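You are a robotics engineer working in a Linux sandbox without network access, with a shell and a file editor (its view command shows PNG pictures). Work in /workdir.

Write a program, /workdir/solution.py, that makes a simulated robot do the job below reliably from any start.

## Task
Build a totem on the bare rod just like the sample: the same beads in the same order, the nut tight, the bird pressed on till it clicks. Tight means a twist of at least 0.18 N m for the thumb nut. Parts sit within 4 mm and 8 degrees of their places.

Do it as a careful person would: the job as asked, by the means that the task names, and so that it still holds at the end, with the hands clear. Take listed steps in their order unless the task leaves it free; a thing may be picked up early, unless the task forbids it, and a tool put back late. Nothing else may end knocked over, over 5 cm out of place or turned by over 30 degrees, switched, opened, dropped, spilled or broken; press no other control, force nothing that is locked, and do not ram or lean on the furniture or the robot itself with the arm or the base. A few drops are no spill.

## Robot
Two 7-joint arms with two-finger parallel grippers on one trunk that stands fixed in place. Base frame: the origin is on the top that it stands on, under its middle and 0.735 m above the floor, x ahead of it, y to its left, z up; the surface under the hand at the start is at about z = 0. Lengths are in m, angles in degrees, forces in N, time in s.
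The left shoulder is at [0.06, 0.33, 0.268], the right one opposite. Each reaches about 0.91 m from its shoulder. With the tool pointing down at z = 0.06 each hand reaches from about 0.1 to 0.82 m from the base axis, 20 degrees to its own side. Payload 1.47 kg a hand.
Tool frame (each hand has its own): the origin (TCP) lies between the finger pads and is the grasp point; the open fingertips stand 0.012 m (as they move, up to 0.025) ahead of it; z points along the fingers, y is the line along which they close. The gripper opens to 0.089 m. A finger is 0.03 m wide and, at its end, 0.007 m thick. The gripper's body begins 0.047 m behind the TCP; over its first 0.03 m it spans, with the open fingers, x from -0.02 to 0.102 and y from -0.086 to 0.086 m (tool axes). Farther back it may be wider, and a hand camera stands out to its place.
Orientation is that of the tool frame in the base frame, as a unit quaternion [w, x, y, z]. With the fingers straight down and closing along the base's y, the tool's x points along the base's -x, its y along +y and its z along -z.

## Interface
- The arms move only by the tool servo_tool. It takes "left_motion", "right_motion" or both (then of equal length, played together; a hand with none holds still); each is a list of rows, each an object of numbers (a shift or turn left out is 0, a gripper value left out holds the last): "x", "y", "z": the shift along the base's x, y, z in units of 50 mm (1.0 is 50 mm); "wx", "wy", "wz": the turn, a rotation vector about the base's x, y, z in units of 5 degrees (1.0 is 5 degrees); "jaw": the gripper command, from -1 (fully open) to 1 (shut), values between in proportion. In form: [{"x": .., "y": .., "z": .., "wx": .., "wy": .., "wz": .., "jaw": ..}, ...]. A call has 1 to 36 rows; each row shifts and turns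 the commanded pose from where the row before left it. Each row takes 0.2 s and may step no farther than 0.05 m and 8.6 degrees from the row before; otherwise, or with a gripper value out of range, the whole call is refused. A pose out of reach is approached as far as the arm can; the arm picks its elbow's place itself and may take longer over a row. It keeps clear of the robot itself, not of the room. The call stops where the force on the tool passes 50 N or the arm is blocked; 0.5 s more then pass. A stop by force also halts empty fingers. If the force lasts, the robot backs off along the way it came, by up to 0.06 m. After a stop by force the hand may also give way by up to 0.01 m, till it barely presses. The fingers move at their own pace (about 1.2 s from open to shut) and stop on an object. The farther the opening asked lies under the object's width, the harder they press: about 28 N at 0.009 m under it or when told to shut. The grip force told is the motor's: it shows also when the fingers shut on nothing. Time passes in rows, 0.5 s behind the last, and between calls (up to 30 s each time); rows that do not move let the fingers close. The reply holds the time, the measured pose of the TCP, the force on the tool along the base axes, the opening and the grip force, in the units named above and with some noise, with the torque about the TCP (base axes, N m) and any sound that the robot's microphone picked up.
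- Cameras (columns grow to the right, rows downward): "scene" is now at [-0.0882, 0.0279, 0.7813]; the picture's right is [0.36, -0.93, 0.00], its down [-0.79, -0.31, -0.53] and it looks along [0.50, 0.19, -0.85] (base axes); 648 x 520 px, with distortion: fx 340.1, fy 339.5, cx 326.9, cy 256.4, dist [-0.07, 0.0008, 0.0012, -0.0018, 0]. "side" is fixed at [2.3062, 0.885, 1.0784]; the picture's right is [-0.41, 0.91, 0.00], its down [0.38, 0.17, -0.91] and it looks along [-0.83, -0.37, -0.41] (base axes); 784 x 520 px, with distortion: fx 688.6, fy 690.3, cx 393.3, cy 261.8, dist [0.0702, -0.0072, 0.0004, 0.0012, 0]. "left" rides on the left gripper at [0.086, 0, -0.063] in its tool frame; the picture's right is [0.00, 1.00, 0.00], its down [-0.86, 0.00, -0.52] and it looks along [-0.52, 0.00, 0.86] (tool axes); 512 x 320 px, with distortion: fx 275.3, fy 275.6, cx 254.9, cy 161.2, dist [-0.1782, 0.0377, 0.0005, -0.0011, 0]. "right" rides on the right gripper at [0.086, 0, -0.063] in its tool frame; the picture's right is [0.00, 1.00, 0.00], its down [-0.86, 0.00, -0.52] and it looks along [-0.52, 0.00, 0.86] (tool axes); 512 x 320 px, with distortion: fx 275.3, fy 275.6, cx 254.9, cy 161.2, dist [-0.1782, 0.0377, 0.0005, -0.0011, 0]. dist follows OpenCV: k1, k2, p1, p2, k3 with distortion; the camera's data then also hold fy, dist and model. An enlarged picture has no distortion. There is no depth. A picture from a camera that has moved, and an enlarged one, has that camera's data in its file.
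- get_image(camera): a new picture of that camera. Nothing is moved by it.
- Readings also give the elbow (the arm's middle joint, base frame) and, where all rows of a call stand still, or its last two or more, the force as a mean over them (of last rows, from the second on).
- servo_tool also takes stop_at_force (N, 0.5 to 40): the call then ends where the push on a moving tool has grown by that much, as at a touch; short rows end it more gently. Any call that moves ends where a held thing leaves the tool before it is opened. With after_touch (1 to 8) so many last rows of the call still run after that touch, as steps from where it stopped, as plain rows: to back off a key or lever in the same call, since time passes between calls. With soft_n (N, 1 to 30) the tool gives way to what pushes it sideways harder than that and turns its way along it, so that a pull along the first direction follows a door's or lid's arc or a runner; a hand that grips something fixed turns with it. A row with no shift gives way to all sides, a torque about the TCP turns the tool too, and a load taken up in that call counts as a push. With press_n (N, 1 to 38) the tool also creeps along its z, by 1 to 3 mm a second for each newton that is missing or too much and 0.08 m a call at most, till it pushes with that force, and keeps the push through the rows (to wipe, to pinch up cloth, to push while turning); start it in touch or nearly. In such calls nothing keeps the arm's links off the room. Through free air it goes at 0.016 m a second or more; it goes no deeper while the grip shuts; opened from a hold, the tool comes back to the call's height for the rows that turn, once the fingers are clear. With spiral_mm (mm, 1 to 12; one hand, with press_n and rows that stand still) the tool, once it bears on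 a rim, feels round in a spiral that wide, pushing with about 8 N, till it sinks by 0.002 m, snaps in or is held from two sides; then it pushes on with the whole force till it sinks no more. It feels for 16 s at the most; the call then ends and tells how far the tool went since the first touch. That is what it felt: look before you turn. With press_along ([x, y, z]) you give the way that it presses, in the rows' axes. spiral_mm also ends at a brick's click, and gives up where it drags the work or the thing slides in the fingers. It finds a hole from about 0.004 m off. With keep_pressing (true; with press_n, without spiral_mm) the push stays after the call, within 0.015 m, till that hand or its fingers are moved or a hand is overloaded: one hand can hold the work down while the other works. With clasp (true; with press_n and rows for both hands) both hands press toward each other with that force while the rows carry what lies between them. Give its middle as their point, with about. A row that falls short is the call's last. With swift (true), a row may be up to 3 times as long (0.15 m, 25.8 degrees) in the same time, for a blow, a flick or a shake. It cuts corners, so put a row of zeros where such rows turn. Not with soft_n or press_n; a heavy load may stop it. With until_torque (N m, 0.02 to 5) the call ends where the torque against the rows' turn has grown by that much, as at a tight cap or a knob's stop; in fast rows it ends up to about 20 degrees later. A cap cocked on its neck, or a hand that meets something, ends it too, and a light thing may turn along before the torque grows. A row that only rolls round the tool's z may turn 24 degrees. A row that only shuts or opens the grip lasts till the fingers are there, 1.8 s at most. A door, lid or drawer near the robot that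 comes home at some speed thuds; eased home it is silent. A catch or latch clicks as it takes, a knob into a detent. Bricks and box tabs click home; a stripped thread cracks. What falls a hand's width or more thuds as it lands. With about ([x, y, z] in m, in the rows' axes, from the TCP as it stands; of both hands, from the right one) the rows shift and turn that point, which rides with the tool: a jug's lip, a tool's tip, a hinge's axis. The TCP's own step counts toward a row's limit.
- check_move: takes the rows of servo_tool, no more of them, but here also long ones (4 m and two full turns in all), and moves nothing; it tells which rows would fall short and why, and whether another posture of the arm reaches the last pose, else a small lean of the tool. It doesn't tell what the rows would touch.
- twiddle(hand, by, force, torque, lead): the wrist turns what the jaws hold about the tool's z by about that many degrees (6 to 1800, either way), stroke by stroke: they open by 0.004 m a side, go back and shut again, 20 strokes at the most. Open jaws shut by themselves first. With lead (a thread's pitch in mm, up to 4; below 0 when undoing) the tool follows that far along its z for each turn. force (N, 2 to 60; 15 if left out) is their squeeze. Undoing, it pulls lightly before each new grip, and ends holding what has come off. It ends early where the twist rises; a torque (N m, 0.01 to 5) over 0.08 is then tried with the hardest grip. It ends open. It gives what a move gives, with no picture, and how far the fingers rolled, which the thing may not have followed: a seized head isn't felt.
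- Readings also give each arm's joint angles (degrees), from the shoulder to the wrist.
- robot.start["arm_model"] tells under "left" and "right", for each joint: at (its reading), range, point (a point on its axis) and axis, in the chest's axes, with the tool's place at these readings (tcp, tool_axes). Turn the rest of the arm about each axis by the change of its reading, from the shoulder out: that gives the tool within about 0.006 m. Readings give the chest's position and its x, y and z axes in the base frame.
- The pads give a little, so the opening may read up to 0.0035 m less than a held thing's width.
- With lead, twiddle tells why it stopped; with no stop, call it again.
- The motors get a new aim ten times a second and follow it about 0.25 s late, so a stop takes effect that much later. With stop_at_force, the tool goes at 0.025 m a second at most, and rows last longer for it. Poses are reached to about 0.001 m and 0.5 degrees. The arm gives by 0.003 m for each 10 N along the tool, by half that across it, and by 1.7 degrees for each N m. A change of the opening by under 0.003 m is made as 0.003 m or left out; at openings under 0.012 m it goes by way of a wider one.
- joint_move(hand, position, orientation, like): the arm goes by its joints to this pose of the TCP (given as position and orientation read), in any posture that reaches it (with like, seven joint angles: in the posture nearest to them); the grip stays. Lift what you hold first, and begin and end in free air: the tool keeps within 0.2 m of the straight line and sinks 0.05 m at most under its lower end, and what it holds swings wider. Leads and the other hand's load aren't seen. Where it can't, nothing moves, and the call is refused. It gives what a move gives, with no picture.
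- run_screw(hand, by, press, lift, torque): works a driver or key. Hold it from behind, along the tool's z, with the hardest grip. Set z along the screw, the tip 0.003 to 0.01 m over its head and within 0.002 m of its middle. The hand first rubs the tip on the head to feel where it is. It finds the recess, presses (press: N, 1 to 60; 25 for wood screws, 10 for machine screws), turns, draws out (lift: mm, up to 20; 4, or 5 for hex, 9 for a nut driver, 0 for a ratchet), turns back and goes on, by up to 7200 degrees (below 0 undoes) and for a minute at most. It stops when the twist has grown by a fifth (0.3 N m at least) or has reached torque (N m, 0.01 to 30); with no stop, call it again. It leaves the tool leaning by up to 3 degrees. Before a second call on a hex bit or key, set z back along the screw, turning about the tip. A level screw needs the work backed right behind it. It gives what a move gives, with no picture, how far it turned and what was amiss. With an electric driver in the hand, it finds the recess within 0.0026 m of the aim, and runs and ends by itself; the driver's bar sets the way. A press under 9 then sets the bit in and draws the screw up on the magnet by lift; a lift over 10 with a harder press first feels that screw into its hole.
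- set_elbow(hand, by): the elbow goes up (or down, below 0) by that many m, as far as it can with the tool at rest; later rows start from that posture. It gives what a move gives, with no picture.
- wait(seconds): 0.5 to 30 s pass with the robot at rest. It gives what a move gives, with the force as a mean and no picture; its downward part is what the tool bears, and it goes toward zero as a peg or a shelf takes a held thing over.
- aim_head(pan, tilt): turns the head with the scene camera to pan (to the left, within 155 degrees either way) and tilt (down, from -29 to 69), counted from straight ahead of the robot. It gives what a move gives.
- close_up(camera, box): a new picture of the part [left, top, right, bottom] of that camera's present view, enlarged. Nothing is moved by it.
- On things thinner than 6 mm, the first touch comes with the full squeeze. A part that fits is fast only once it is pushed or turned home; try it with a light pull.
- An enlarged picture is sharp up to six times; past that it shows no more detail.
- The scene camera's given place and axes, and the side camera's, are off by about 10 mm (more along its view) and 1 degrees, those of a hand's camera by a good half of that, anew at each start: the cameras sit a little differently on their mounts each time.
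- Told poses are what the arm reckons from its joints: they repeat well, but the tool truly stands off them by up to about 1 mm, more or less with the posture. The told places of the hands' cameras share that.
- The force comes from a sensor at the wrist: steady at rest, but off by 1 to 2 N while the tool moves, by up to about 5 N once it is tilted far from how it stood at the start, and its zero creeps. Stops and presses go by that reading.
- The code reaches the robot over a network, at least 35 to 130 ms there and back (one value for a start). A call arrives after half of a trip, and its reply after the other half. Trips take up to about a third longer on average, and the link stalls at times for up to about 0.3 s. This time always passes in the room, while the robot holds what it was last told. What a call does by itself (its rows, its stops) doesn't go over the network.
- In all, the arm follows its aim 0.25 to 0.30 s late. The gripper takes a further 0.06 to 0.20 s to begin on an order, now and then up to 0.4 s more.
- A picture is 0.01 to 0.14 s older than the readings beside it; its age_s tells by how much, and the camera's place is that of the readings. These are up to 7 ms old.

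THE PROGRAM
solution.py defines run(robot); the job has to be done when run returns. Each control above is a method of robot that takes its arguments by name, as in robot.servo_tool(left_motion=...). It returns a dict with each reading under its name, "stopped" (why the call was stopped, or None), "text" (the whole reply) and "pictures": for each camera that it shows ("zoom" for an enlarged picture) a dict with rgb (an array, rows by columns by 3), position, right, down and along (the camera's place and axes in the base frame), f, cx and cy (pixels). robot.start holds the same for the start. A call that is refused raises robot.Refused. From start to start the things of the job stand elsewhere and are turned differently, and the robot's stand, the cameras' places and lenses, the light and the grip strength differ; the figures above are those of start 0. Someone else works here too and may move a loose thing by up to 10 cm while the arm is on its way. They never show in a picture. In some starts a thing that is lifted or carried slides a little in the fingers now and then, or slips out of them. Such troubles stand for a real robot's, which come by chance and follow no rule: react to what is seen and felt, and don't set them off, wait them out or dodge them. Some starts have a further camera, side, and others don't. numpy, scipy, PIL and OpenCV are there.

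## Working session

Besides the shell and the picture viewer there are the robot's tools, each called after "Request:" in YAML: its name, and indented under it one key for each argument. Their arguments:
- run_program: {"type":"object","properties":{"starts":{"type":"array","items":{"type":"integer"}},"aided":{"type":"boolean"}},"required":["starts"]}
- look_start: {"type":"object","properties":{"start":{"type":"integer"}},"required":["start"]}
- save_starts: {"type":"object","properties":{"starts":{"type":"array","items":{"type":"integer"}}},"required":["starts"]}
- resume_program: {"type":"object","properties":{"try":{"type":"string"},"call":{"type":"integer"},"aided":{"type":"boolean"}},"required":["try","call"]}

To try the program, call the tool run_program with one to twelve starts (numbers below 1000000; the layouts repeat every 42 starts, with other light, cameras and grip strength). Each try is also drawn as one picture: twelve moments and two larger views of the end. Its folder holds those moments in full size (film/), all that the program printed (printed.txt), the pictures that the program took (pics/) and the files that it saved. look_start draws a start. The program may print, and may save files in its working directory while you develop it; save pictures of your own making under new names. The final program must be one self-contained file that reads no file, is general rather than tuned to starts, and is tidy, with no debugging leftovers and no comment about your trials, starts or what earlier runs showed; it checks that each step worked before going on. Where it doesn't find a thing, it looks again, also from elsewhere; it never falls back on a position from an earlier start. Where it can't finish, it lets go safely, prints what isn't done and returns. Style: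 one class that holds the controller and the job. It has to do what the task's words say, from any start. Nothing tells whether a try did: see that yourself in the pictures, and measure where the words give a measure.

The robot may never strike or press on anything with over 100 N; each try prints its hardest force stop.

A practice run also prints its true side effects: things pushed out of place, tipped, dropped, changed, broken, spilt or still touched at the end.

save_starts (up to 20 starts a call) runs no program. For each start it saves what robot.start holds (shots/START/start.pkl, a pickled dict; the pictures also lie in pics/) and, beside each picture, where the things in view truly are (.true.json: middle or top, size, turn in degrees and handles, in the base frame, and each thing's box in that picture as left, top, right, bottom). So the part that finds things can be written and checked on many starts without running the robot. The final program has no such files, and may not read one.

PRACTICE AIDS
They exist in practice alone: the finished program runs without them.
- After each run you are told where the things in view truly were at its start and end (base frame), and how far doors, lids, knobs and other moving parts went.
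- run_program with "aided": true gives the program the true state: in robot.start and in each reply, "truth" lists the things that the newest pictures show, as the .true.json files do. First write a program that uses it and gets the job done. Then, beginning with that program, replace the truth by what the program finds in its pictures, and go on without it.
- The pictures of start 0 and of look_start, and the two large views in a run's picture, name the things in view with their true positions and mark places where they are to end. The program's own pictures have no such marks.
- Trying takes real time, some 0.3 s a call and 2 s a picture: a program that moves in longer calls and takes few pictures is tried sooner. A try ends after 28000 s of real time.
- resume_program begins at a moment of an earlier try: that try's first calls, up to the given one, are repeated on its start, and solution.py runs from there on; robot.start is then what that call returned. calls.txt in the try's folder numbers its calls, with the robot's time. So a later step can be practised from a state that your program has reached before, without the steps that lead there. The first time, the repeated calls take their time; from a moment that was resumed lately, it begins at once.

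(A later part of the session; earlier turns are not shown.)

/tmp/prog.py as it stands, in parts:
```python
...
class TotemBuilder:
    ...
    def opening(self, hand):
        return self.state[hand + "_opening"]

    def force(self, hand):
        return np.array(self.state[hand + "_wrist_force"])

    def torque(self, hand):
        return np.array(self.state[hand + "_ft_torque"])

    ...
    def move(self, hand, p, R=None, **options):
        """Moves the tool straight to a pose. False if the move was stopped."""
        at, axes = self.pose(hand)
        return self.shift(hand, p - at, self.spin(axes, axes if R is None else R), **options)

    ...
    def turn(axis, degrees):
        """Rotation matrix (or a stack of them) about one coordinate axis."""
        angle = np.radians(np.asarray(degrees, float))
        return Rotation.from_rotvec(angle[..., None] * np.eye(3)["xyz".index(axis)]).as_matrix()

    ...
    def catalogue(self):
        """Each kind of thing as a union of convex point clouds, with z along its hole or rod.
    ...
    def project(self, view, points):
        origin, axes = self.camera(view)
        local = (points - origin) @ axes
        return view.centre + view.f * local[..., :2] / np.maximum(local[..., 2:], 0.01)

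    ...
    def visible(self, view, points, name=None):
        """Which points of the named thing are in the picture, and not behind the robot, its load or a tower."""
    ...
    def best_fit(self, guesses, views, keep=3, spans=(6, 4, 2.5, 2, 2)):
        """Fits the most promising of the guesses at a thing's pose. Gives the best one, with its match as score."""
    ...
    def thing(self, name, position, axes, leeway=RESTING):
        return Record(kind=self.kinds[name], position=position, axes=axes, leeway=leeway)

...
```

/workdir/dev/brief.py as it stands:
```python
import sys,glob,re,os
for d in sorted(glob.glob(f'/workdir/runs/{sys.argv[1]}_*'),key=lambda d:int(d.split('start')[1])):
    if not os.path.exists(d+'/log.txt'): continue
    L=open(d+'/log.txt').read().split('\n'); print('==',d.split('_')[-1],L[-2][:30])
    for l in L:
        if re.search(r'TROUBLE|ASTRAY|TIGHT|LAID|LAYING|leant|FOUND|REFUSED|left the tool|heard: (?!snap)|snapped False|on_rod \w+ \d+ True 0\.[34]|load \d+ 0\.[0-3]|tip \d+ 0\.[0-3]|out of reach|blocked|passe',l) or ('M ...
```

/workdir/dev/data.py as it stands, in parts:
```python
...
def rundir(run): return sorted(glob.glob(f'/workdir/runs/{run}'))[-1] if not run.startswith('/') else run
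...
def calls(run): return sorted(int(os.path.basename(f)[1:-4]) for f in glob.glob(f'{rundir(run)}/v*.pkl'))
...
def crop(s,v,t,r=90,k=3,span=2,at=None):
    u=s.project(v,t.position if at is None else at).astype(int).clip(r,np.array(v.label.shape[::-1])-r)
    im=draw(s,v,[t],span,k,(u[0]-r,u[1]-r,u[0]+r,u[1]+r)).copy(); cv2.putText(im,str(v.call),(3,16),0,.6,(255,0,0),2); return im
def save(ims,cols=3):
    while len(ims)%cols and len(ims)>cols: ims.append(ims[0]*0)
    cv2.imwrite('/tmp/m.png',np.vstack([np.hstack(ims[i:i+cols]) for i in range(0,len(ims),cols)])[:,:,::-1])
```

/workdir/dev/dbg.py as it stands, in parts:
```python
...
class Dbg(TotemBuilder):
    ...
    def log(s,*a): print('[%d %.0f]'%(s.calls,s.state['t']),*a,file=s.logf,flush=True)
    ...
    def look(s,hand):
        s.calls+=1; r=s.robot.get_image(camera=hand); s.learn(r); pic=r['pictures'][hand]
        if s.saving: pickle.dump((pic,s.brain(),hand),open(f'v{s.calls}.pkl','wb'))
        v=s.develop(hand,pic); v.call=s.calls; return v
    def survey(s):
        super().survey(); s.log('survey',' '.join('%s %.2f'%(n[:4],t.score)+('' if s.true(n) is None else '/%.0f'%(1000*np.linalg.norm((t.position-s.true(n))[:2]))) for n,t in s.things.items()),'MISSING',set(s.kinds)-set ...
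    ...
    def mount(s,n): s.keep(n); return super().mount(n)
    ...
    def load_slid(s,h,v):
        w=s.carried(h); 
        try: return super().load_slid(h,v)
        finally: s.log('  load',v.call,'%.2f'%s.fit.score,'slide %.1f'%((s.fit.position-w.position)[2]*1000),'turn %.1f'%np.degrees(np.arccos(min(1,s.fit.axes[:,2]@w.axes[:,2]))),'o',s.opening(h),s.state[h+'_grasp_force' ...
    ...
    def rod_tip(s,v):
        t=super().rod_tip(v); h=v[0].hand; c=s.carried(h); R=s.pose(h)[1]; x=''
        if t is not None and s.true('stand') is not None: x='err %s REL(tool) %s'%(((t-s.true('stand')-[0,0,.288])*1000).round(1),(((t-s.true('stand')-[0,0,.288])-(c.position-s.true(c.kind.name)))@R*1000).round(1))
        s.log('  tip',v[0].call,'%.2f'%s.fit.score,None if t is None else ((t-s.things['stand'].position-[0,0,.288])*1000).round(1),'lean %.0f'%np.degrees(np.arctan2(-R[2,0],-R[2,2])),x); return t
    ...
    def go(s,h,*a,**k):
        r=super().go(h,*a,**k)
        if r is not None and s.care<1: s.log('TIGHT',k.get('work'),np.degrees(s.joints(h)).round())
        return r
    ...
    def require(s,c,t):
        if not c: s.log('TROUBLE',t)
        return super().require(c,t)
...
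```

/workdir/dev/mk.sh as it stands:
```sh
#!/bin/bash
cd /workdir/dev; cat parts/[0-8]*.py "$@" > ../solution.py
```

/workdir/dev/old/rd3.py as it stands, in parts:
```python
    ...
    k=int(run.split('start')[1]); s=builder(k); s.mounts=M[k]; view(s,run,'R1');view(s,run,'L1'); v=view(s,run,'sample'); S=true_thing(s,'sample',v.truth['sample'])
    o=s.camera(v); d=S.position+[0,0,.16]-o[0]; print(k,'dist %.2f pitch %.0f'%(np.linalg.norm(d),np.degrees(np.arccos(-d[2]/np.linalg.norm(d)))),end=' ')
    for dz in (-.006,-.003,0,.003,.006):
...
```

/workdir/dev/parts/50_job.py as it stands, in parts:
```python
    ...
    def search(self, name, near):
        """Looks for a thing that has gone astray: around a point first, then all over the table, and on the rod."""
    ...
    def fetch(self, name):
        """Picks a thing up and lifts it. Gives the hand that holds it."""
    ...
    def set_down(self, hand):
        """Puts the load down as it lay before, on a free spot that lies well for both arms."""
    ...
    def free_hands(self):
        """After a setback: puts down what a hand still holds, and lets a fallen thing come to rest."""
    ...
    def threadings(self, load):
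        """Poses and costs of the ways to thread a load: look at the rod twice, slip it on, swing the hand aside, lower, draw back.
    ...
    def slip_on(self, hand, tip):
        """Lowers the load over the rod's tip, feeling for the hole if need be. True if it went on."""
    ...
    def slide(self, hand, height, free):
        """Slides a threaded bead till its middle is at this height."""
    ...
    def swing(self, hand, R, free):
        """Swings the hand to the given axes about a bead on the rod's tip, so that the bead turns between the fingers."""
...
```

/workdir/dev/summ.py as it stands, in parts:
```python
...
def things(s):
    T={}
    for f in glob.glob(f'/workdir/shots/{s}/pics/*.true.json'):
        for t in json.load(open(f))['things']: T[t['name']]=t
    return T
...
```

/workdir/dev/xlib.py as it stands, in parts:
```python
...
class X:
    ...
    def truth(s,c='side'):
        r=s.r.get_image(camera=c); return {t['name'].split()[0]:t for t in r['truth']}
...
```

View /tmp/m.png

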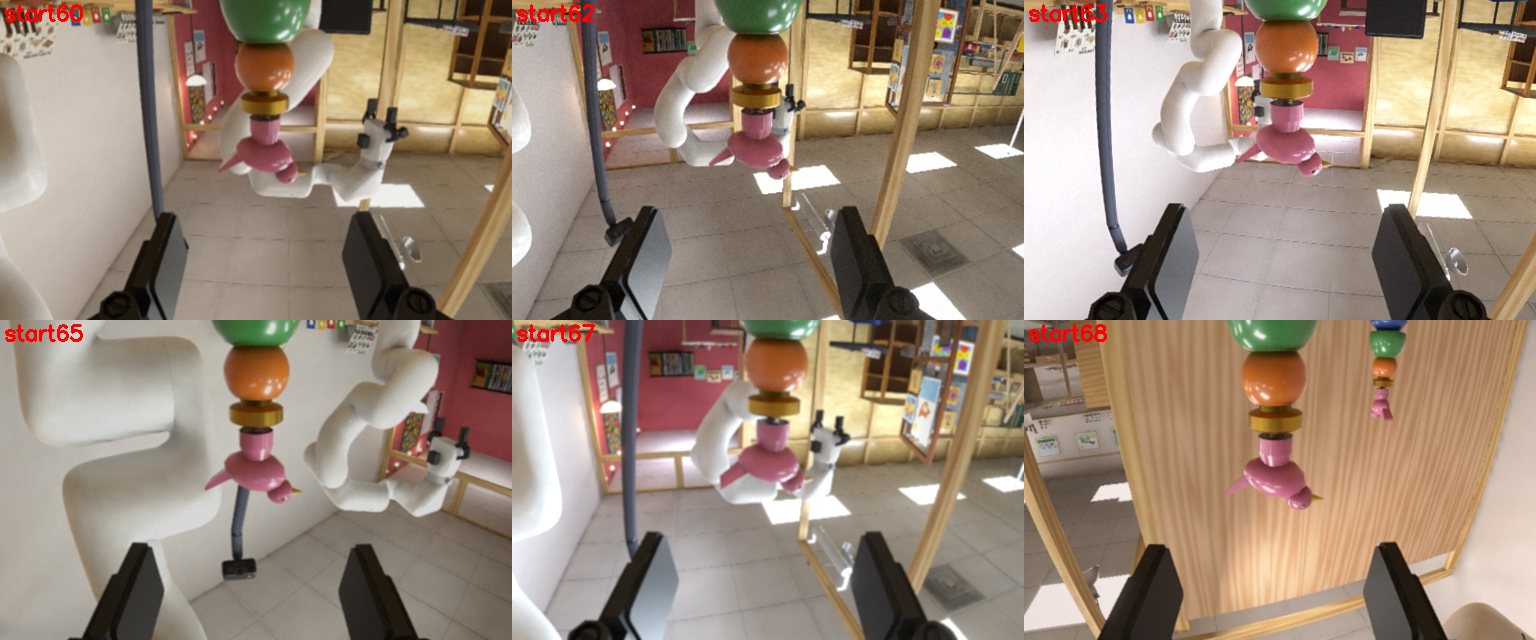

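```bash
cd /workdir/dev; sed -n '/^class Flip/,$p' ../runs/040_start14/solution.py; python brief.py 040 | head -60
```

```text
class Flip(Dbg):
    """lays things upside down or on their side first, then lets the job deal with them"""
    def onrod(s,h,swung):
        load=s.held[h]; name=load.kind.name
        one=s.ONE_WAY_UP; s.ONE_WAY_UP=(); fa=s.FASTENERS; s.FASTENERS=()
        poses,cost=s.threadings(load); s.ONE_WAY_UP=one; s.FASTENERS=fa
        R0=poses[0][1]; lean=np.degrees(np.arctan2(-R0[:,2,0],-R0[:,2,2])); keep=(lean>-45)
        poses=[(p[keep],R[keep]) for p,R in poses[:4]]; p,R=poses[3]
        R2=R@s.turn('y',-(swung-lean[keep])); poses.append((p+R@load.position-R2@load.position,R2))
        c=s.go(h,poses,0*cost[keep],opening=s.opening(h)+.014,load=load,work='stand')
        v=[s.look(h)]; s.move(h,poses[1][0][c],poses[1][1][c]); v.append(s.look(h)); s.load_slid(h,v[-1]); tip=s.rod_tip(v)
        s.move(h,poses[2][0][c],poses[2][1][c]); free=Record(force=s.force(h),torque=s.torque(h))
        s.log('on',s.slip_on(h,tip)); s.swing(h,R2[c],free); s.slide(h,s.ROD_TOP+load.kind.height/2+.02,free); s.load_slid(h,s.look(h))
    def mount(s,name):
        if name in s.plan:
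            try:
                h=s.fetch(name); s.onrod(h,-90)
                if s.plan[name]==180: s.onrod(h,0)
                s.set_down(h); s.look(h); s.log('LAID',s.truth[name])
            except RuntimeError as e: s.log('LAYING FAILED',e); s.free_hands()
        return super().mount(name)
def run(robot):
    s=Flip(robot); s.plan={'drum':90,'bell':180,'nut':180} if robot.start['left_position'][0]>.34 else {'melon':90,'bell':90,'nut':90}
    s.work()
== start1 [538 534] end cpu 110
   [1 2]    servo r [0.6648, -0.3304, 0.3969]  o 0.0888 0.1  ['right hand out of reach, approached as far as the arm can: row 7 (row 7: joint 7 at its end (1 is at the shoul
   [80 157] REFUSED joint_move it found no way there; nothing moved
   [81 157] REFUSED joint_move it found no way there; nothing moved
   [82 157] REFUSED joint_move it found no way there; nothing moved
   [83 157] REFUSED joint_move it found no way there; nothing moved
   [84 157] REFUSED joint_move it found no way there; nothing moved
   [85 157] REFUSED joint_move it found no way there; nothing moved
   [86 157] REFUSED joint_move it found no way there; nothing moved
   [87 157] REFUSED joint_move it found no way there; nothing moved
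   [88 157] REFUSED joint_move it found no way there; nothing moved
   [89 157] REFUSED joint_move it found no way there; nothing moved
   [90 157] REFUSED joint_move it found no way there; nothing moved
   [91 157] REFUSED joint_move it found no way there; nothing moved
   [92 157] REFUSED joint_move it found no way there; nothing moved
   [93 157] REFUSED joint_move it found no way there; nothing moved
   [94 157] REFUSED joint_move it found no way there; nothing moved
   [95 157] REFUSED joint_move it found no way there; nothing moved
   [96 157] REFUSED joint_move it found no way there; nothing moved
   [97 157] REFUSED joint_move it found no way there; nothing moved
   [98 157] REFUSED joint_move it found no way there; nothing moved
   [99 157] REFUSED joint_move it found no way there; nothing moved
   [100 157] REFUSED joint_move it found no way there; nothing moved
   [101 157] REFUSED joint_move it found no way there; nothing moved
   [102 157] REFUSED joint_move it found no way there; nothing moved
   [103 157] REFUSED joint_move it found no way there; nothing moved
   [104 157] REFUSED joint_move it found no way there; nothing moved
   [104 157] TROUBLE this hand cannot bring it to the rod
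   [114 180] FOUND ball (array([0.3177, 0.0415, 0.02  ]), array([-0., -0.,  1.]), np.float64(0.81), 'err [-0.3  0.5 -0. ] tilt 0')
   [127 197] REFUSED joint_move it found no way there; nothing moved
   [128 197] REFUSED joint_move it found no way there; nothing moved
   [129 197] REFUSED joint_move it found no way there; nothing moved
   [130 197] REFUSED joint_move it found no way there; nothing moved
   [131 197] REFUSED joint_move it found no way there; nothing moved
   [132 197] REFUSED joint_move it found no way there; nothing moved
   [133 197] REFUSED joint_move it found no way there; nothing moved
   [134 197] REFUSED joint_move it found no way there; nothing moved
   [135 197] REFUSED joint_move it found no way there; nothing moved
   [136 197] REFUSED joint_move it found no way there; nothing moved
   [137 197] REFUSED joint_move it found no way there; nothing moved
   [138 197] REFUSED joint_move it found no way there; nothing moved
   [139 197] REFUSED joint_move it found no way there; nothing moved
   [140 197] REFUSED joint_move it found no way there; nothing moved
   [141 197] REFUSED joint_move it found no way there; nothing moved
   [142 197] REFUSED joint_move it found no way there; nothing moved
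   [143 197] REFUSED joint_move it found no way there; nothing moved
   [144 197] REFUSED joint_move it found no way there; nothing moved
   [145 197] REFUSED joint_move it found no way there; nothing moved
   [146 197] REFUSED joint_move it found no way there; nothing moved
   [147 197] REFUSED joint_move it found no way there; nothing moved
   [148 197] REFUSED joint_move it found no way there; nothing moved
   [149 197] REFUSED joint_move it found no way there; nothing moved
   [150 197] REFUSED joint_move it found no way there; nothing moved
   [151 197] REFUSED joint_move it found no way there; nothing moved
   [151 197] TROUBLE this hand cannot bring it to the rod
   [160 217] FOUND ball (array([0.2949, 0.019 , 0.02  ]), array([-0., -0.,  1.]), np.float64(0.82), 'err [-0.1  1.  -0. ] tilt 0')
   [173 233] REFUSED joint_move it found no way there; nothing moved
   [174 233] REFUSED joint_move it found no way there; nothing moved
   [175 233] REFUSED joint_move it found no way there; nothing moved
   [176 233] REFUSED joint_move it found no way there; nothing movedTraceback (most recent call last):
  File "/workdir/dev/brief.py", line 6, in <module>
    if re.search(r'TROUBLE|ASTRAY|TIGHT|LAID|LAYING|leant|FOUND|REFUSED|left the tool|heard: (?!snap)|snapped False|on_rod \w+ \d+ True 0\.[34]|load \d+ 0\.[0-3]|tip \d+ 0\.[0-3]|out of reach|blocked|passe',l) or ('MISSING' in l and 'set()' not in l): print('  ',re.sub(r'F \[.*?\] T \[.*?\]|; the commanded.*?one','',l)[:170])
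                                                                                                                                                                                                                                                            ~~~~~^^^^^^^^^^^^^^^^^^^^^^^^^^^^^^^^^^^^^^^^^^^^^^^^^^^^^^^^^^^^^^^^^^^^^^
BrokenPipeError: [Errno 32] Broken pipe
```

```bash
cd /workdir/dev; cat > r_flip.py <<'E'
class Flip(Dbg):
    """lays things upside down or on their side first, then lets the job deal with them"""
    def onrod(s,h,swung):
        load=s.held[h]; name=load.kind.name
        one=s.ONE_WAY_UP; s.ONE_WAY_UP=(); fa=s.FASTENERS; s.FASTENERS=()
        poses,cost=s.threadings(load); s.ONE_WAY_UP=one; s.FASTENERS=fa
        R0=poses[0][1]; lean=np.degrees(np.arctan2(-R0[:,2,0],-R0[:,2,2])); keep=(lean>-45) if swung<-45 else (lean>45)
        poses=[(p[keep],R[keep]) for p,R in poses[:4]]; p,R=poses[3]
        R2=R@s.turn('y',-(swung-lean[keep])); poses.append((p+R@load.position-R2@load.position,R2))
        c=s.go(h,poses,0*cost[keep],opening=s.opening(h)+.014,load=load,work='stand'); s.require(c is not None,'no way to flip')
        v=[s.look(h)]; s.move(h,poses[1][0][c],poses[1][1][c]); v.append(s.look(h)); s.load_slid(h,v[-1]); tip=s.rod_tip(v)
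        s.move(h,poses[2][0][c],poses[2][1][c]); free=Record(force=s.force(h),torque=s.torque(h),doubt=.07)
        s.log('on',s.slip_on(h,tip)); s.swing(h,R2[c],free); s.slide(h,s.ROD_TOP+load.kind.height/2+.02,free); s.load_slid(h,s.look(h))
    def lay(s,name,tilt):
        try:
            h=s.fetch(name); s.onrod(h,-90)
            if tilt==180: s.onrod(h,0)
            s.set_down(h); s.look(h); s.log('LAID',s.truth[name])
        except RuntimeError as e: s.log('LAYING FAILED',e); s.free_hands()
    def on_rod(s,n,v):
        t=s.truth[n]
        if n=='bell' and np.linalg.norm((t['centre']-s.things['stand'].position)[:2])<.005: s.log('LAID ON ROD',t); s.threaded.append(n); return True
        return super().on_rod(n,v)
def run(robot):
    s=Flip(robot); tilt=180 if int(robot.start['left_position'][0]*10000)%2 else 90
    s.log('LAYING',tilt); s.survey()
    s.threaded=['ball','saucer','melon','drum','diamond']
    for n in('bell','nut'):
        try: s.lay(n,tilt); s.mount(n); s.log('LAID AT LAST',s.truth[n])
        except (RuntimeError,LookupError) as e: s.log('TROUBLE END',e)
        s.threaded=['ball','saucer','melon','drum','diamond','bell','berry']
    s.log('end')
E
./mk.sh dbg.py r_flip.py; for r in 042_start50 042_start51 042_start52 042_start53 042_start57 042_start58 042_start49; do python - <<E
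from data import *
s,v=load('$r',calls('$r')[0]); print('$r',s.state['left_position'])
E
done
```

```text
042_start50 [0.3622, 0.2883, 0.316]
042_start51 [0.4777, 0.4599, 0.2701]
042_start52 [0.3855, 0.5355, 0.3077]
042_start53 [0.4065, 0.4952, 0.3231]
042_start57 [0.4056, 0.5105, 0.3019]
042_start58 [0.3541, 0.2981, 0.3256]
042_start49 [0.422, 0.4826, 0.2731]
```

Request:
run_program:
  starts: [50,51,52,57]
  aided: true

```text
start 50: the program ran to its end; ended at 294 s after 219 calls; force stops 0; side effects: none; picture: runs/045_start50/film.png
truly, at the start (base frame, m): totem stand middle [0.513, 0.181, 0.144], turned -148.0 degrees; ball bead middle [0.358, -0.161, 0.02], turned 83.0 degrees; saucer bead middle [0.665, 0.301, 0.009], turned -50.0 degrees; melon bead middle [0.635, 0.053, 0.018], turned 71.0 degrees; drum bead middle [0.403, 0.033, 0.015], turned 99.0 degrees; diamond bead middle [0.349, 0.093, 0.015], turned -166.0 degrees; bell bead middle [0.587, 0.341, 0.017], turned 34.0 degrees; berry bead middle [0.369, 0.301, 0.014], turned 67.0 degrees; thumb nut middle [0.653, 0.216, 0.007], turned 160.0 degrees; bird finial middle [0.691, 0.115, 0.012], turned -155.0 degrees; sample totem middle [0.406, 0.44, 0.163], turned 38.0 degrees; cone bead middle [0.495, -0.014, 0.016], turned 45.0 degrees; barrel bead middle [0.361, -0.021, 0.023], turned 45.0 degrees
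truly, at the end (base frame, m): totem stand middle [0.513, 0.181, 0.144], turned -148.0 degrees; ball bead middle [0.358, -0.161, 0.02], turned 83.0 degrees; saucer bead middle [0.665, 0.301, 0.009], turned -50.0 degrees; melon bead middle [0.635, 0.053, 0.018], turned 71.0 degrees; drum bead middle [0.403, 0.033, 0.015], turned 99.0 degrees; diamond bead middle [0.349, 0.093, 0.015], turned -166.0 degrees; bell bead middle [0.513, 0.183, 0.062], turned 50.0 degrees; berry bead middle [0.369, 0.301, 0.014], turned 67.0 degrees; thumb nut middle [0.513, 0.181, 0.274], turned -117.0 degrees; bird finial middle [0.691, 0.115, 0.012], turned -155.0 degrees; barrel bead middle [0.361, -0.021, 0.023], turned 45.0 degrees; cone bead middle [0.495, -0.014, 0.016], turned 45.0 degrees; sample totem middle [0.406, 0.44, 0.163], turned 38.0 degrees

start 51: the program ran to its end; ended at 496 s after 329 calls; force stops 0; side effects: totem nut on the floor; totem green bell was dropped, not set down; totem nut was dropped, not set down; picture: runs/045_start51/film.png
truly, at the start (base frame, m): totem stand middle [0.485, 0.151, 0.144], turned 39.0 degrees; ball bead middle [0.203, 0.038, 0.02], turned -126.0 degrees; saucer bead middle [0.53, 0.307, 0.009], turned 73.0 degrees; melon bead middle [0.628, 0.058, 0.018], turned -108.0 degrees; drum bead middle [0.344, 0.257, 0.015], turned -52.0 degrees; diamond bead middle [0.363, 0.072, 0.015], turned 36.0 degrees; bell bead middle [0.727, 0.15, 0.017], turned -37.0 degrees; berry bead middle [0.326, 0.174, 0.014], turned -28.0 degrees; thumb nut middle [0.633, 0.193, 0.007], turned -59.0 degrees; bird finial middle [0.629, 0.287, 0.012], turned 54.0 degrees; sample totem middle [0.317, 0.439, 0.163], turned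 23.0 degrees; cone bead middle [0.495, -0.014, 0.016], turned 45.0 degrees; barrel bead middle [0.361, -0.021, 0.023], turned 45.0 degrees
truly, at the end (base frame, m): totem stand middle [0.485, 0.151, 0.144], turned 39.0 degrees; ball bead middle [0.203, 0.038, 0.02], turned -126.0 degrees; saucer bead middle [0.53, 0.307, 0.009], turned 73.0 degrees; melon bead middle [0.628, 0.058, 0.018], turned -108.0 degrees; drum bead middle [0.344, 0.257, 0.015], turned -52.0 degrees; diamond bead middle [0.363, 0.072, 0.015], turned 36.0 degrees; bell bead middle [0.484, 0.15, 0.062], turned 30.0 degrees; berry bead middle [0.326, 0.174, 0.014], turned -28.0 degrees; thumb nut middle [0.846, 0.399, -0.728], turned 34.0 degrees; bird finial middle [0.628, 0.288, 0.012], turned 54.0 degrees; barrel bead middle [0.361, -0.021, 0.023], turned 45.0 degrees; cone bead middle [0.495, -0.014, 0.016], turned 45.0 degrees; sample totem middle [0.317, 0.439, 0.163], turned 23.0 degrees
The nut: it is no longer where it was.
The nut: it slid to the fingertips.

start 52: the program ran to its end; ended at 454 s after 323 calls; force stops 0; side effects: none; picture: runs/045_start52/film.png
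truly, at the start (base frame, m): totem stand middle [0.46, 0.172, 0.144], turned 46.0 degrees; ball bead middle [0.394, 0.042, 0.02], turned 160.0 degrees; saucer bead middle [0.501, 0.307, 0.009], turned 32.0 degrees; melon bead middle [0.582, 0.063, 0.018], turned -107.0 degrees; drum bead middle [0.284, 0.192, 0.015], turned -119.0 degrees; diamond bead middle [0.243, -0.044, 0.015], turned 110.0 degrees; bell bead middle [0.691, 0.25, 0.017], turned -106.0 degrees; berry bead middle [0.605, 0.165, 0.014], turned -25.0 degrees; bird finial middle [0.35, 0.25, 0.012], turned -137.0 degrees; sample totem middle [0.401, 0.419, 0.163], turned 66.0 degrees; barrel bead middle [0.361, -0.021, 0.023], turned 45.0 degrees; cone bead middle [0.495, -0.014, 0.016], turned 45.0 degrees
truly, at the end (base frame, m): totem stand middle [0.46, 0.172, 0.144], turned 46.0 degrees; ball bead middle [0.394, 0.042, 0.02], turned 160.0 degrees; saucer bead middle [0.501, 0.307, 0.009], turned 32.0 degrees; melon bead middle [0.582, 0.063, 0.018], turned -107.0 degrees; drum bead middle [0.284, 0.192, 0.015], turned -119.0 degrees; diamond bead middle [0.243, -0.044, 0.015], turned 110.0 degrees; bell bead middle [0.46, 0.172, 0.062], turned -104.0 degrees; berry bead middle [0.605, 0.165, 0.014], turned -25.0 degrees; thumb nut middle [0.46, 0.172, 0.086], turned 106.0 degrees; bird finial middle [0.35, 0.25, 0.012], turned -137.0 degrees; cone bead middle [0.495, -0.014, 0.016], turned 45.0 degrees; barrel bead middle [0.361, -0.021, 0.023], turned 45.0 degrees; sample totem middle [0.401, 0.419, 0.163], turned 66.0 degrees
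The nut: it slid to the fingertips.

start 57: the program ran to its end; ended at 246 s after 160 calls; force stops 0; side effects: none; picture: runs/045_start57/film.png
truly, at the start (base frame, m): totem stand middle [0.445, 0.262, 0.144], turned 138.0 degrees; ball bead middle [0.596, 0.09, 0.02], turned -126.0 degrees; saucer bead middle [0.631, 0.363, 0.009], turned -138.0 degrees; melon bead middle [0.79, 0.302, 0.018], turned -45.0 degrees; drum bead middle [0.351, 0.059, 0.015], turned 107.0 degrees; diamond bead middle [0.506, 0.124, 0.015], turned 67.0 degrees; bell bead middle [0.702, 0.199, 0.017], turned 78.0 degrees; berry bead middle [0.503, 0.363, 0.014], turned 80.0 degrees; thumb nut middle [0.408, 0.136, 0.007], turned 0.0 degrees; bird finial middle [0.768, 0.135, 0.013], turned -147.0 degrees; sample totem middle [0.323, 0.418, 0.163], turned 77.0 degrees; barrel bead middle [0.396, 0.014, 0.023], turned 45.0 degrees; cone bead middle [0.53, 0.021, 0.016], turned 45.0 degrees
truly, at the end (base frame, m): totem stand middle [0.445, 0.262, 0.144], turned 138.0 degrees; ball bead middle [0.596, 0.09, 0.02], turned -126.0 degrees; saucer bead middle [0.631, 0.363, 0.009], turned -138.0 degrees; drum bead middle [0.351, 0.059, 0.015], turned 107.0 degrees; diamond bead middle [0.506, 0.124, 0.015], turned 67.0 degrees; bell bead middle [0.446, 0.263, 0.062], turned 150.0 degrees; thumb nut middle [0.445, 0.262, 0.274], turned -168.0 degrees; barrel bead middle [0.396, 0.014, 0.023], turned 45.0 degrees; cone bead middle [0.53, 0.021, 0.016], turned 45.0 degrees; sample totem middle [0.323, 0.418, 0.163], turned 77.0 degrees
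```

```bash
cd /workdir/dev; python brief.py 045 | sed "s/'name.*'centre'//; s/'size.*'tilt'/tilt/" | head -120
```

```text
== start50 [219 294] end
   [0 0] LAYING 90
   [82 125] LAID {: [0.285, -0.016, 0.017], tilt: 180, 'foot_top_z': [0.0, 0.034]}
   [87 131] FOUND bell (array([ 0.2838, -0.0178,  0.017 ]), array([ 0., -0., -1.]), np.float64(0.68), 'err [-1.2 -1.8  0. ] tilt 180')
   [144 199]    servo l [0.5124, 0.1814, 0.2115]  o 0.0639 0.1  ['heard: thud']
   [146 200] LAID ON ROD {: [0.513, 0.183, 0.062], tilt: 0, 'foot_top_z': [0.045, 0.079]}
   [146 200] LAID AT LAST {: [0.513, 0.183, 0.062], tilt: 0, 'foot_top_z': [0.045, 0.079]}
   [189 258] LAID {: [0.264, -0.006, 0.014], tilt: 90, 'foot_top_z': [-0.006, 0.033]}
   [193 262] FOUND nut (array([ 0.263 , -0.0079,  0.0141]), array([ 0.9501,  0.3119, -0.0062]), np.float64(0.5), 'err [-1.  -1.9  0.1] tilt 90')
   [219 294]   on_rod nut 219 True 0.45 [-0.2 -0.4  9. ]
   [219 294] LAID AT LAST {: [0.513, 0.181, 0.274], tilt: 0, 'foot_top_z': [0.267, 0.281]}
== start51 [329 495] end
   [0 0] LAYING 180
   [115 189] LAID {: [0.355, -0.111, 0.017], tilt: 180, 'foot_top_z': [0.0, 0.034]}
   [120 195] FOUND bell (array([ 0.3554, -0.1082,  0.017 ]), array([ 0.,  0., -1.]), np.float64(0.73), 'err [0.4 2.8 0. ] tilt 180')
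   [169 260]    servo l [0.4869, 0.1535, 0.2099]  o 0.0648 0.1  ['heard: thud']
   [171 262] LAID ON ROD {: [0.484, 0.15, 0.062], tilt: 0, 'foot_top_z': [0.045, 0.079]}
   [171 262] LAID AT LAST {: [0.484, 0.15, 0.062], tilt: 0, 'foot_top_z': [0.045, 0.079]}
   [227 338] LAID {: [0.289, -0.081, 0.007], tilt: 180, 'foot_top_z': [0.0, 0.014]}
   [231 342] FOUND nut (array([ 0.2898, -0.0795,  0.007 ]), array([-0.,  0.,  1.]), np.float64(0.61), 'err [ 0.8  1.5 -0. ] tilt 180')
   [234 347] TROUBLE it is no longer where it was
   [238 350] FOUND nut (array([ 0.2889, -0.0803,  0.007 ]), array([-0.,  0.,  1.]), np.float64(0.68), 'err [-0.1  0.7 -0. ] tilt 180')
   [249 362] TROUBLE it slid to the fingertips
   [258 376] FOUND nut (array([ 0.2608, -0.0299,  0.007 ]), array([-0.,  0.,  1.]), np.float64(0.61), 'err [-0.2  0.1 -0. ] tilt 180')
   [274 395]   load 274 0.36 slide -0.9 turn 1.9 o 0.0295 17.5 err [ 1.5  0.8 -1.2] tilt 106
   [281 420]    servo l [0.4705, 0.1566, 0.2971]  o 0.0413 0.0  ['heard: thud, thud']
   [282 421]    servo l [0.3987, 0.1275, 0.3178]  o 0.0413 0.1  ['heard: thud']
   [329 495] TROUBLE END the nut is nowhere to be seen
== start52 [323 454] end
   [0 0] LAYING 180
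   [109 171] LAID {: [0.292, 0.036, 0.017], tilt: 180, 'foot_top_z': [0.0, 0.034]}
   [113 175] FOUND bell (array([0.2922, 0.0368, 0.017 ]), array([-0.,  0., -1.]), np.float64(0.77), 'err [0.2 0.8 0. ] tilt 180')
   [156 232]    servo l [0.4612, 0.1732, 0.2082]  o 0.0647 0.0  ['heard: thud']
   [158 233] LAID ON ROD {: [0.46, 0.172, 0.062], tilt: 0, 'foot_top_z': [0.045, 0.079]}
   [158 233] LAID AT LAST {: [0.46, 0.172, 0.062], tilt: 0, 'foot_top_z': [0.045, 0.079]}
   [226 323] LAID {: [0.46, 0.172, 0.313], tilt: 178, 'foot_top_z': [0.306, 0.321]}
   [230 328] FOUND nut (array([0.3042, 0.0749, 0.007 ]), array([-0., -0.,  1.]), np.float64(0.48), 'err [-155.8  -97.1 -306. ] tilt 178')
   [246 344] TROUBLE it slid to the fingertips
   [257 360] FOUND nut (array([0.2978, 0.0864, 0.007 ]), array([-0.,  0.,  1.]), np.float64(0.49), 'err [-191.2  -92.6 -345. ] tilt 180')
   [323 454] TROUBLE END the nut is nowhere to be seen
== start57 [160 246] end
   [0 0] LAYING 90
   [59 101] TROUBLE it moved, or something is in the way
   [59 101] LAYING FAILED it moved, or something is in the way
   [64 110] FOUND bell (array([0.6615, 0.2491, 0.017 ]), array([-0.,  0.,  1.]), np.float64(0.88), 'err [-0.5 -0.9 -0. ] tilt 0')
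   [86 139]    servo l [0.4439, 0.2632, 0.2456]  o 0.0644 0.1  ['heard: thud']
   [88 140] LAID ON ROD {: [0.445, 0.263, 0.062], tilt: 0, 'foot_top_z': [0.045, 0.079]}
   [88 140] LAID AT LAST {: [0.445, 0.263, 0.062], tilt: 0, 'foot_top_z': [0.045, 0.079]}
   [123 190] TROUBLE it slipped
   [123 190]   load 123 0.17 slide -5.8 turn 0.4 o 0.0276 15.1 err [ 1.   0.2 -6.3] tilt 4
   [123 190] LAYING FAILED it slipped
   [135 212] FOUND nut (array([ 0.4077, -0.079 ,  0.0143]), array([0.178, 0.984, 0.011]), np.float64(0.42), 'err [-1.3 -1.   0.3] tilt 90')
   [160 246]   on_rod nut 160 True 0.45 [-0.   0.1  7.5]
   [160 246] LAID AT LAST {: [0.445, 0.262, 0.274], tilt: 0, 'foot_top_z': [0.267, 0.281]}
```

```bash
cd /workdir/dev; cat > t.py <<'E'
from data import *
ims=[]
for run,lo,hi in(('045_start51',228,262),('045_start52',227,262)):
    for c in calls(run):
        if not lo<=c<=hi: continue
        s,v=load(run,c); t=s.truth['nut']
        p=np.array(t['centre']) if t['centre'][2]<.02 else (s.things['nut'].position if 'nut' in s.things else None)
        if p is None or s.held['left'] or not s.visible(v,p[None])[0]: continue
        f=[s.best_fit([s.thing('nut',p,s.turn('x',a))],[v],spans=(10,6,4,2.5,2)) for a in(0,180)]
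        d=np.linalg.norm(p-v.position); print(run,c,'%.2f'%d,'pitch %.0f'%np.degrees(np.arccos((v.position-p)[2]/d)),['%.2f'%x.score for x in f])
        r=int(.03*v.f/d); u=s.project(v,p).astype(int)
        im=cv2.resize(cv2.getRectSubPix(v.rgb,(2*r,2*r),u.tolist()).clip(0,255).astype(np.uint8),(200,200),interpolation=cv2.INTER_CUBIC); cv2.putText(im,str(c),(3,16),0,.6,(255,0,0),2); ims.append(im)
save(ims,7)
E
python t.py
```

```text
045_start51 229 0.35 pitch 26 ['0.60', '0.39']
045_start51 231 0.35 pitch 25 ['0.55', '0.31']
045_start51 234 0.18 pitch 27 ['0.39', '0.25']
045_start51 236 0.35 pitch 25 ['0.62', '0.37']
045_start51 238 0.35 pitch 25 ['0.59', '0.37']
045_start51 241 0.18 pitch 27 ['0.37', '0.24']
045_start51 244 0.12 pitch 46 ['0.38', '0.66']
045_start51 247 0.12 pitch 46 ['0.45', '0.67']
045_start51 256 0.35 pitch 25 ['0.62', '0.39']
045_start51 258 0.35 pitch 25 ['0.51', '0.37']
045_start51 261 0.18 pitch 28 ['0.33', '0.33']
045_start52 233 0.19 pitch 27 ['0.50', '0.22']
045_start52 236 0.12 pitch 45 ['0.44', '0.74']
045_start52 239 0.12 pitch 46 ['0.42', '0.71']
045_start52 260 0.19 pitch 28 ['0.46', '0.31']
```

View /tmp/m.png

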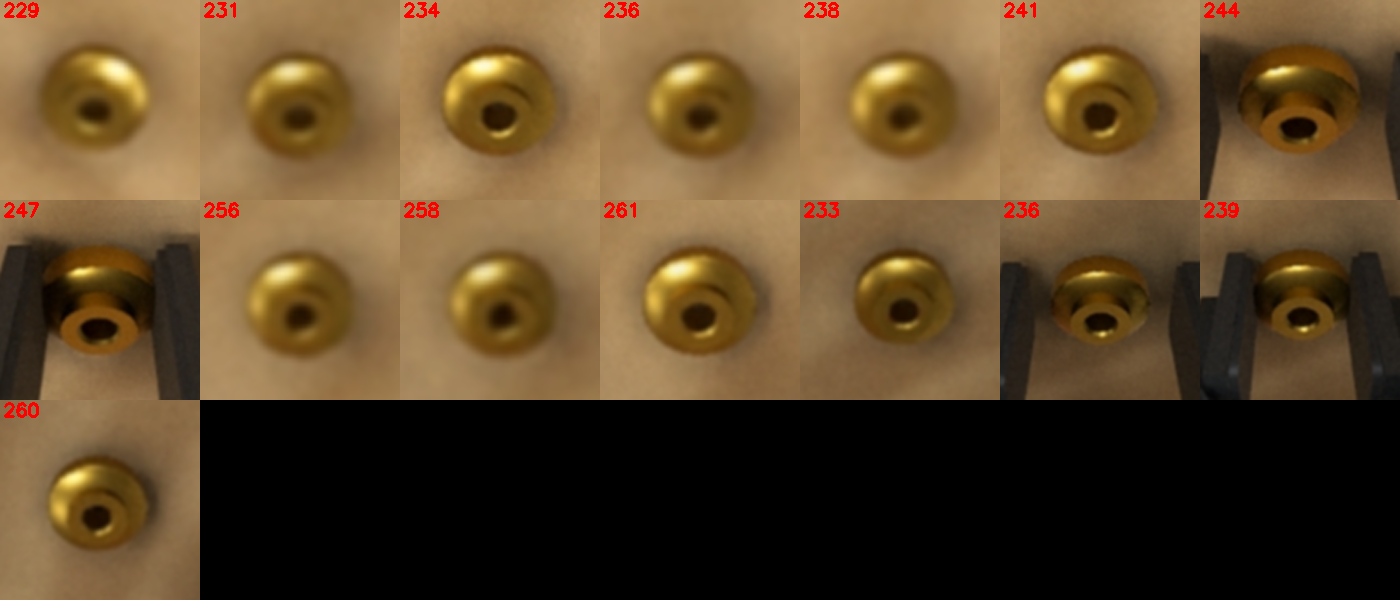

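```bash
cd /workdir/dev; cat > t.py <<'E'
from data import *
import re
ims=[]
def show(run,c,a):
    s,v=load(run,c); t=s.truth['nut']; p=np.array(t['centre'])
    f=s.best_fit([s.thing('nut',p,s.turn('x',a))],[v],spans=(10,6,4,2.5,2)); d=np.linalg.norm(p-v.position)
    r=int(.026*v.f/d); im=crop(s,v,f,r,k=6); ims.append(cv2.resize(im,(300,300),interpolation=cv2.INTER_AREA)); print(run,c,a,'%.2f'%f.score,t['size'],((f.position-p)*1000).round(1))
for c in(229,234,241,244,247): show('045_start51',c,180)
run='045_start51'; L=open(rundir(run)+'/log.txt').read(); c0=int(re.search(r'\[(\d+) \d+\] approach nut',L).group(1)); C=[c for c in calls(run) if c>c0]
for c in C[:3]: show(run,c,0)
for c in C[:2]: show(run,c,180)
save(ims,5)
E
python t.py
```

```text
045_start51 229 180 0.39 [0.03, 0.03, 0.014] [-1.   2.6  0. ]
045_start51 234 180 0.25 [0.03, 0.03, 0.014] [-0.3  2.8  0. ]
045_start51 241 180 0.24 [0.03, 0.03, 0.014] [0.6 2.7 0. ]
045_start51 244 180 0.66 [0.03, 0.03, 0.014] [ 0.8  1.2 -0. ]
045_start51 247 180 0.67 [0.03, 0.03, 0.014] [ 1.1  1.5 -0. ]
045_start51 175 0 0.69 [0.03, 0.03, 0.014] [0.  3.2 0. ]
045_start51 178 0 0.76 [0.03, 0.03, 0.014] [-0.3  3.6  0. ]
045_start51 181 0 0.76 [0.03, 0.03, 0.014] [-0.5  3.1  0. ]
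045_start51 175 180 0.14 [0.03, 0.03, 0.014] [-2.7  7.3  0. ]
045_start51 178 180 0.26 [0.03, 0.03, 0.014] [-3.   5.4  0. ]
```

View /tmp/m.png

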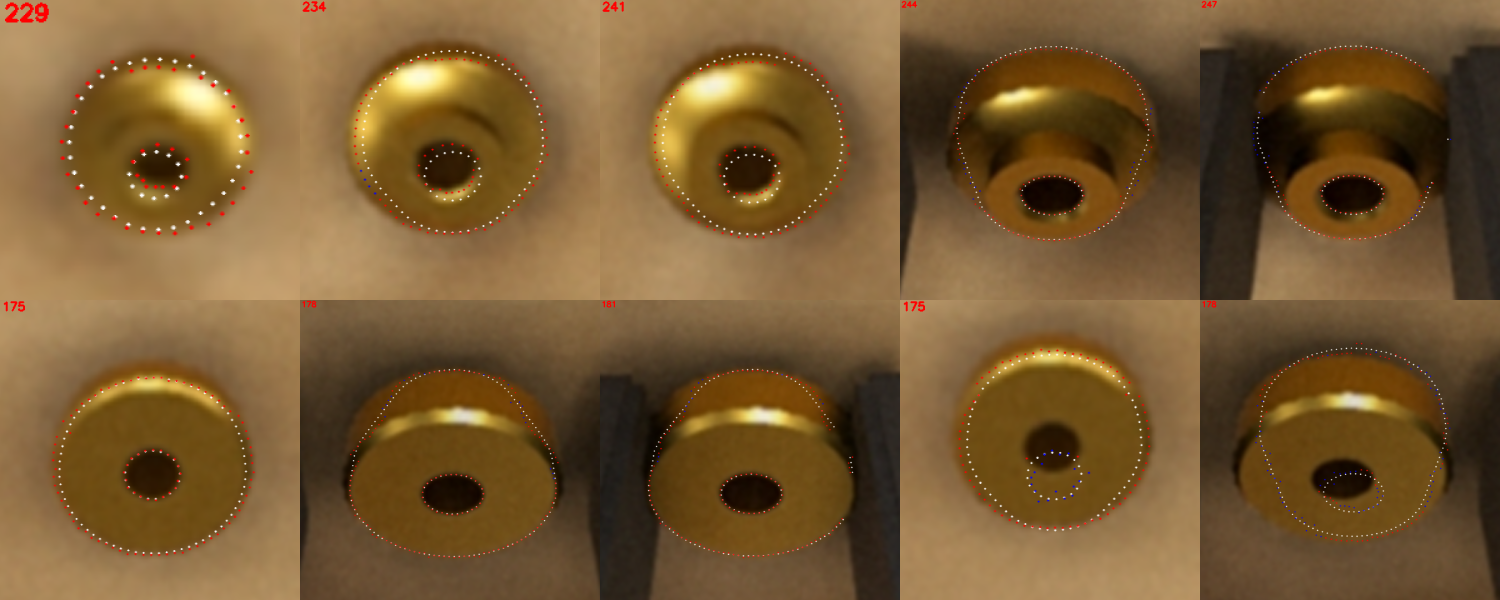

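```bash
cd /workdir/dev; cat > t.py <<'E'
from data import *
D=[]
for run in sorted(glob.glob('/workdir/runs/04[25]_*')+glob.glob('/workdir/runs/037_*')):
    for c in calls(run):
        pic,b,h=pickle.load(open(f'{run}/v{c}.pkl','rb')); t=b['truth'].get('nut')
        if not t or t['centre'][2]>.02 or 'stand' not in b['things'] or not b['mounts']['left'].any(): continue
        p=np.array(t['centre']); d=np.linalg.norm(p-pic['position'])
        flipped=t['tilt']>170
        if d>.45 or (t['tilt']>3 and not flipped) or (d>.2 and not flipped and c%4): continue
        s,v=load(run,c)
        if not s.visible(v,p+1.3*s.kinds['nut'].cloud[::5],'nut').all(): continue
        # keep only a crop's worth of memory
        v.rgb=v.rgb.astype(np.float16); D.append((run[-11:],c,s,v,p,flipped,d))
pickle.dump(D,open('/tmp/nuts.pkl','wb')); print(len(D),sum(x[5] for x in D),np.histogram([x[6] for x in D],[0,.135,.25,.5])[0])
E
python t.py; cat > t2.py <<'E'
from data import *
D=pickle.load(open('/tmp/nuts.pkl','rb'))
for o in eval(sys.argv[1]):
    TB.TURNED['nut']=('yellow grey',o); kinds=D[0][2].catalogue(); R=[]
    for run,c,s,v,p,fl,d in D:
        s.kinds=kinds; w=Record(**v.__dict__); w.rgb=v.rgb.astype(np.float32)
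        f=[s.best_fit([s.thing('nut',p,s.turn('x',a))],[w],spans=(10,6,4,2.5,2)) for a in((180,0) if fl else (0,180))]
        R.append((fl,np.searchsorted([.135,.25],d),f[0].score,f[1].score,1000*np.linalg.norm(f[0].position-p)))
    R=np.array(R); print(o)
    for fl in(0,1):
        print('   ','flip' if fl else 'up  ',' | '.join('%.2f %.2f lead %.2f %.2f e%.1f'%(*np.percentile(r[:,2],[5,50]),*np.percentile(r[:,2]-r[:,3],[5,50]),np.median(r[:,4])) for r in[R[(R[:,0]==fl)&(R[:,1]==k)] for k in range(3)]))
E
python t2.py "[((10,0),(14.2,10),(14.2,14)),((8.5,0),(15,6),(15,13),(14,14)),((8.5,0),(14.6,6),(14.6,14)),((8.5,0),(14.2,6),(14.2,14)),((9,0),(14.8,7.5),(14.8,13),(14,14)),((8.5,0),(14.8,6),(14.8,11),(13.5,14))]"
```

```text
169 12 [33 93 43]
((10, 0), (14.2, 10), (14.2, 14))
    up   0.70 0.79 lead 0.31 0.40 e1.1 | 0.56 0.70 lead 0.40 0.55 e1.7 | 0.33 0.59 lead 0.15 0.37 e1.1
    flip 0.58 0.62 lead 0.18 0.22 e1.4 | 0.22 0.24 lead -0.22 -0.13 e2.7 | 0.33 0.36 lead -0.25 -0.21 e3.3
((8.5, 0), (15, 6), (15, 13), (14, 14))
    up   0.70 0.77 lead 0.18 0.37 e1.0 | 0.23 0.50 lead 0.06 0.26 e2.2 | 0.26 0.59 lead 0.06 0.21 e1.3
    flip 0.65 0.66 lead 0.22 0.25 e2.1 | 0.41 0.68 lead 0.00 0.27 e1.8 | 0.63 0.68 lead -0.00 0.06 e2.2
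((8.5, 0), (14.6, 6), (14.6, 14))
    up   0.72 0.78 lead 0.19 0.39 e0.9 | 0.34 0.59 lead 0.14 0.38 e1.7 | 0.34 0.59 lead 0.11 0.26 e1.1
    flip 0.62 0.63 lead 0.15 0.16 e2.6 | 0.37 0.59 lead -0.08 0.21 e2.1 | 0.61 0.65 lead 0.01 0.07 e2.4
((8.5, 0), (14.2, 6), (14.2, 14))
    up   0.72 0.76 lead 0.18 0.43 e0.8 | 0.46 0.58 lead 0.20 0.38 e1.9 | 0.37 0.61 lead 0.12 0.29 e1.2
    flip 0.62 0.63 lead 0.14 0.17 e2.3 | 0.33 0.40 lead -0.22 -0.04 e2.3 | 0.58 0.61 lead -0.05 0.00 e2.4
((9, 0), (14.8, 7.5), (14.8, 13), (14, 14))
    up   0.65 0.68 lead 0.11 0.35 e1.1 | 0.31 0.59 lead 0.07 0.38 e2.1 | 0.36 0.56 lead 0.11 0.28 e1.4
    flip 0.63 0.64 lead 0.12 0.14 e1.9 | 0.32 0.33 lead -0.23 -0.13 e3.1 | 0.47 0.56 lead -0.20 -0.07 e2.8
((8.5, 0), (14.8, 6), (14.8, 11), (13.5, 14))
    up   0.58 0.75 lead -0.01 0.41 e1.2 | 0.22 0.39 lead 0.00 0.13 e2.8 | 0.30 0.53 lead 0.03 0.13 e1.7
    flip 0.63 0.63 lead 0.16 0.19 e1.6 | 0.50 0.51 lead -0.13 -0.11 e2.2 | 0.61 0.64 lead -0.09 -0.05 e2.2
```

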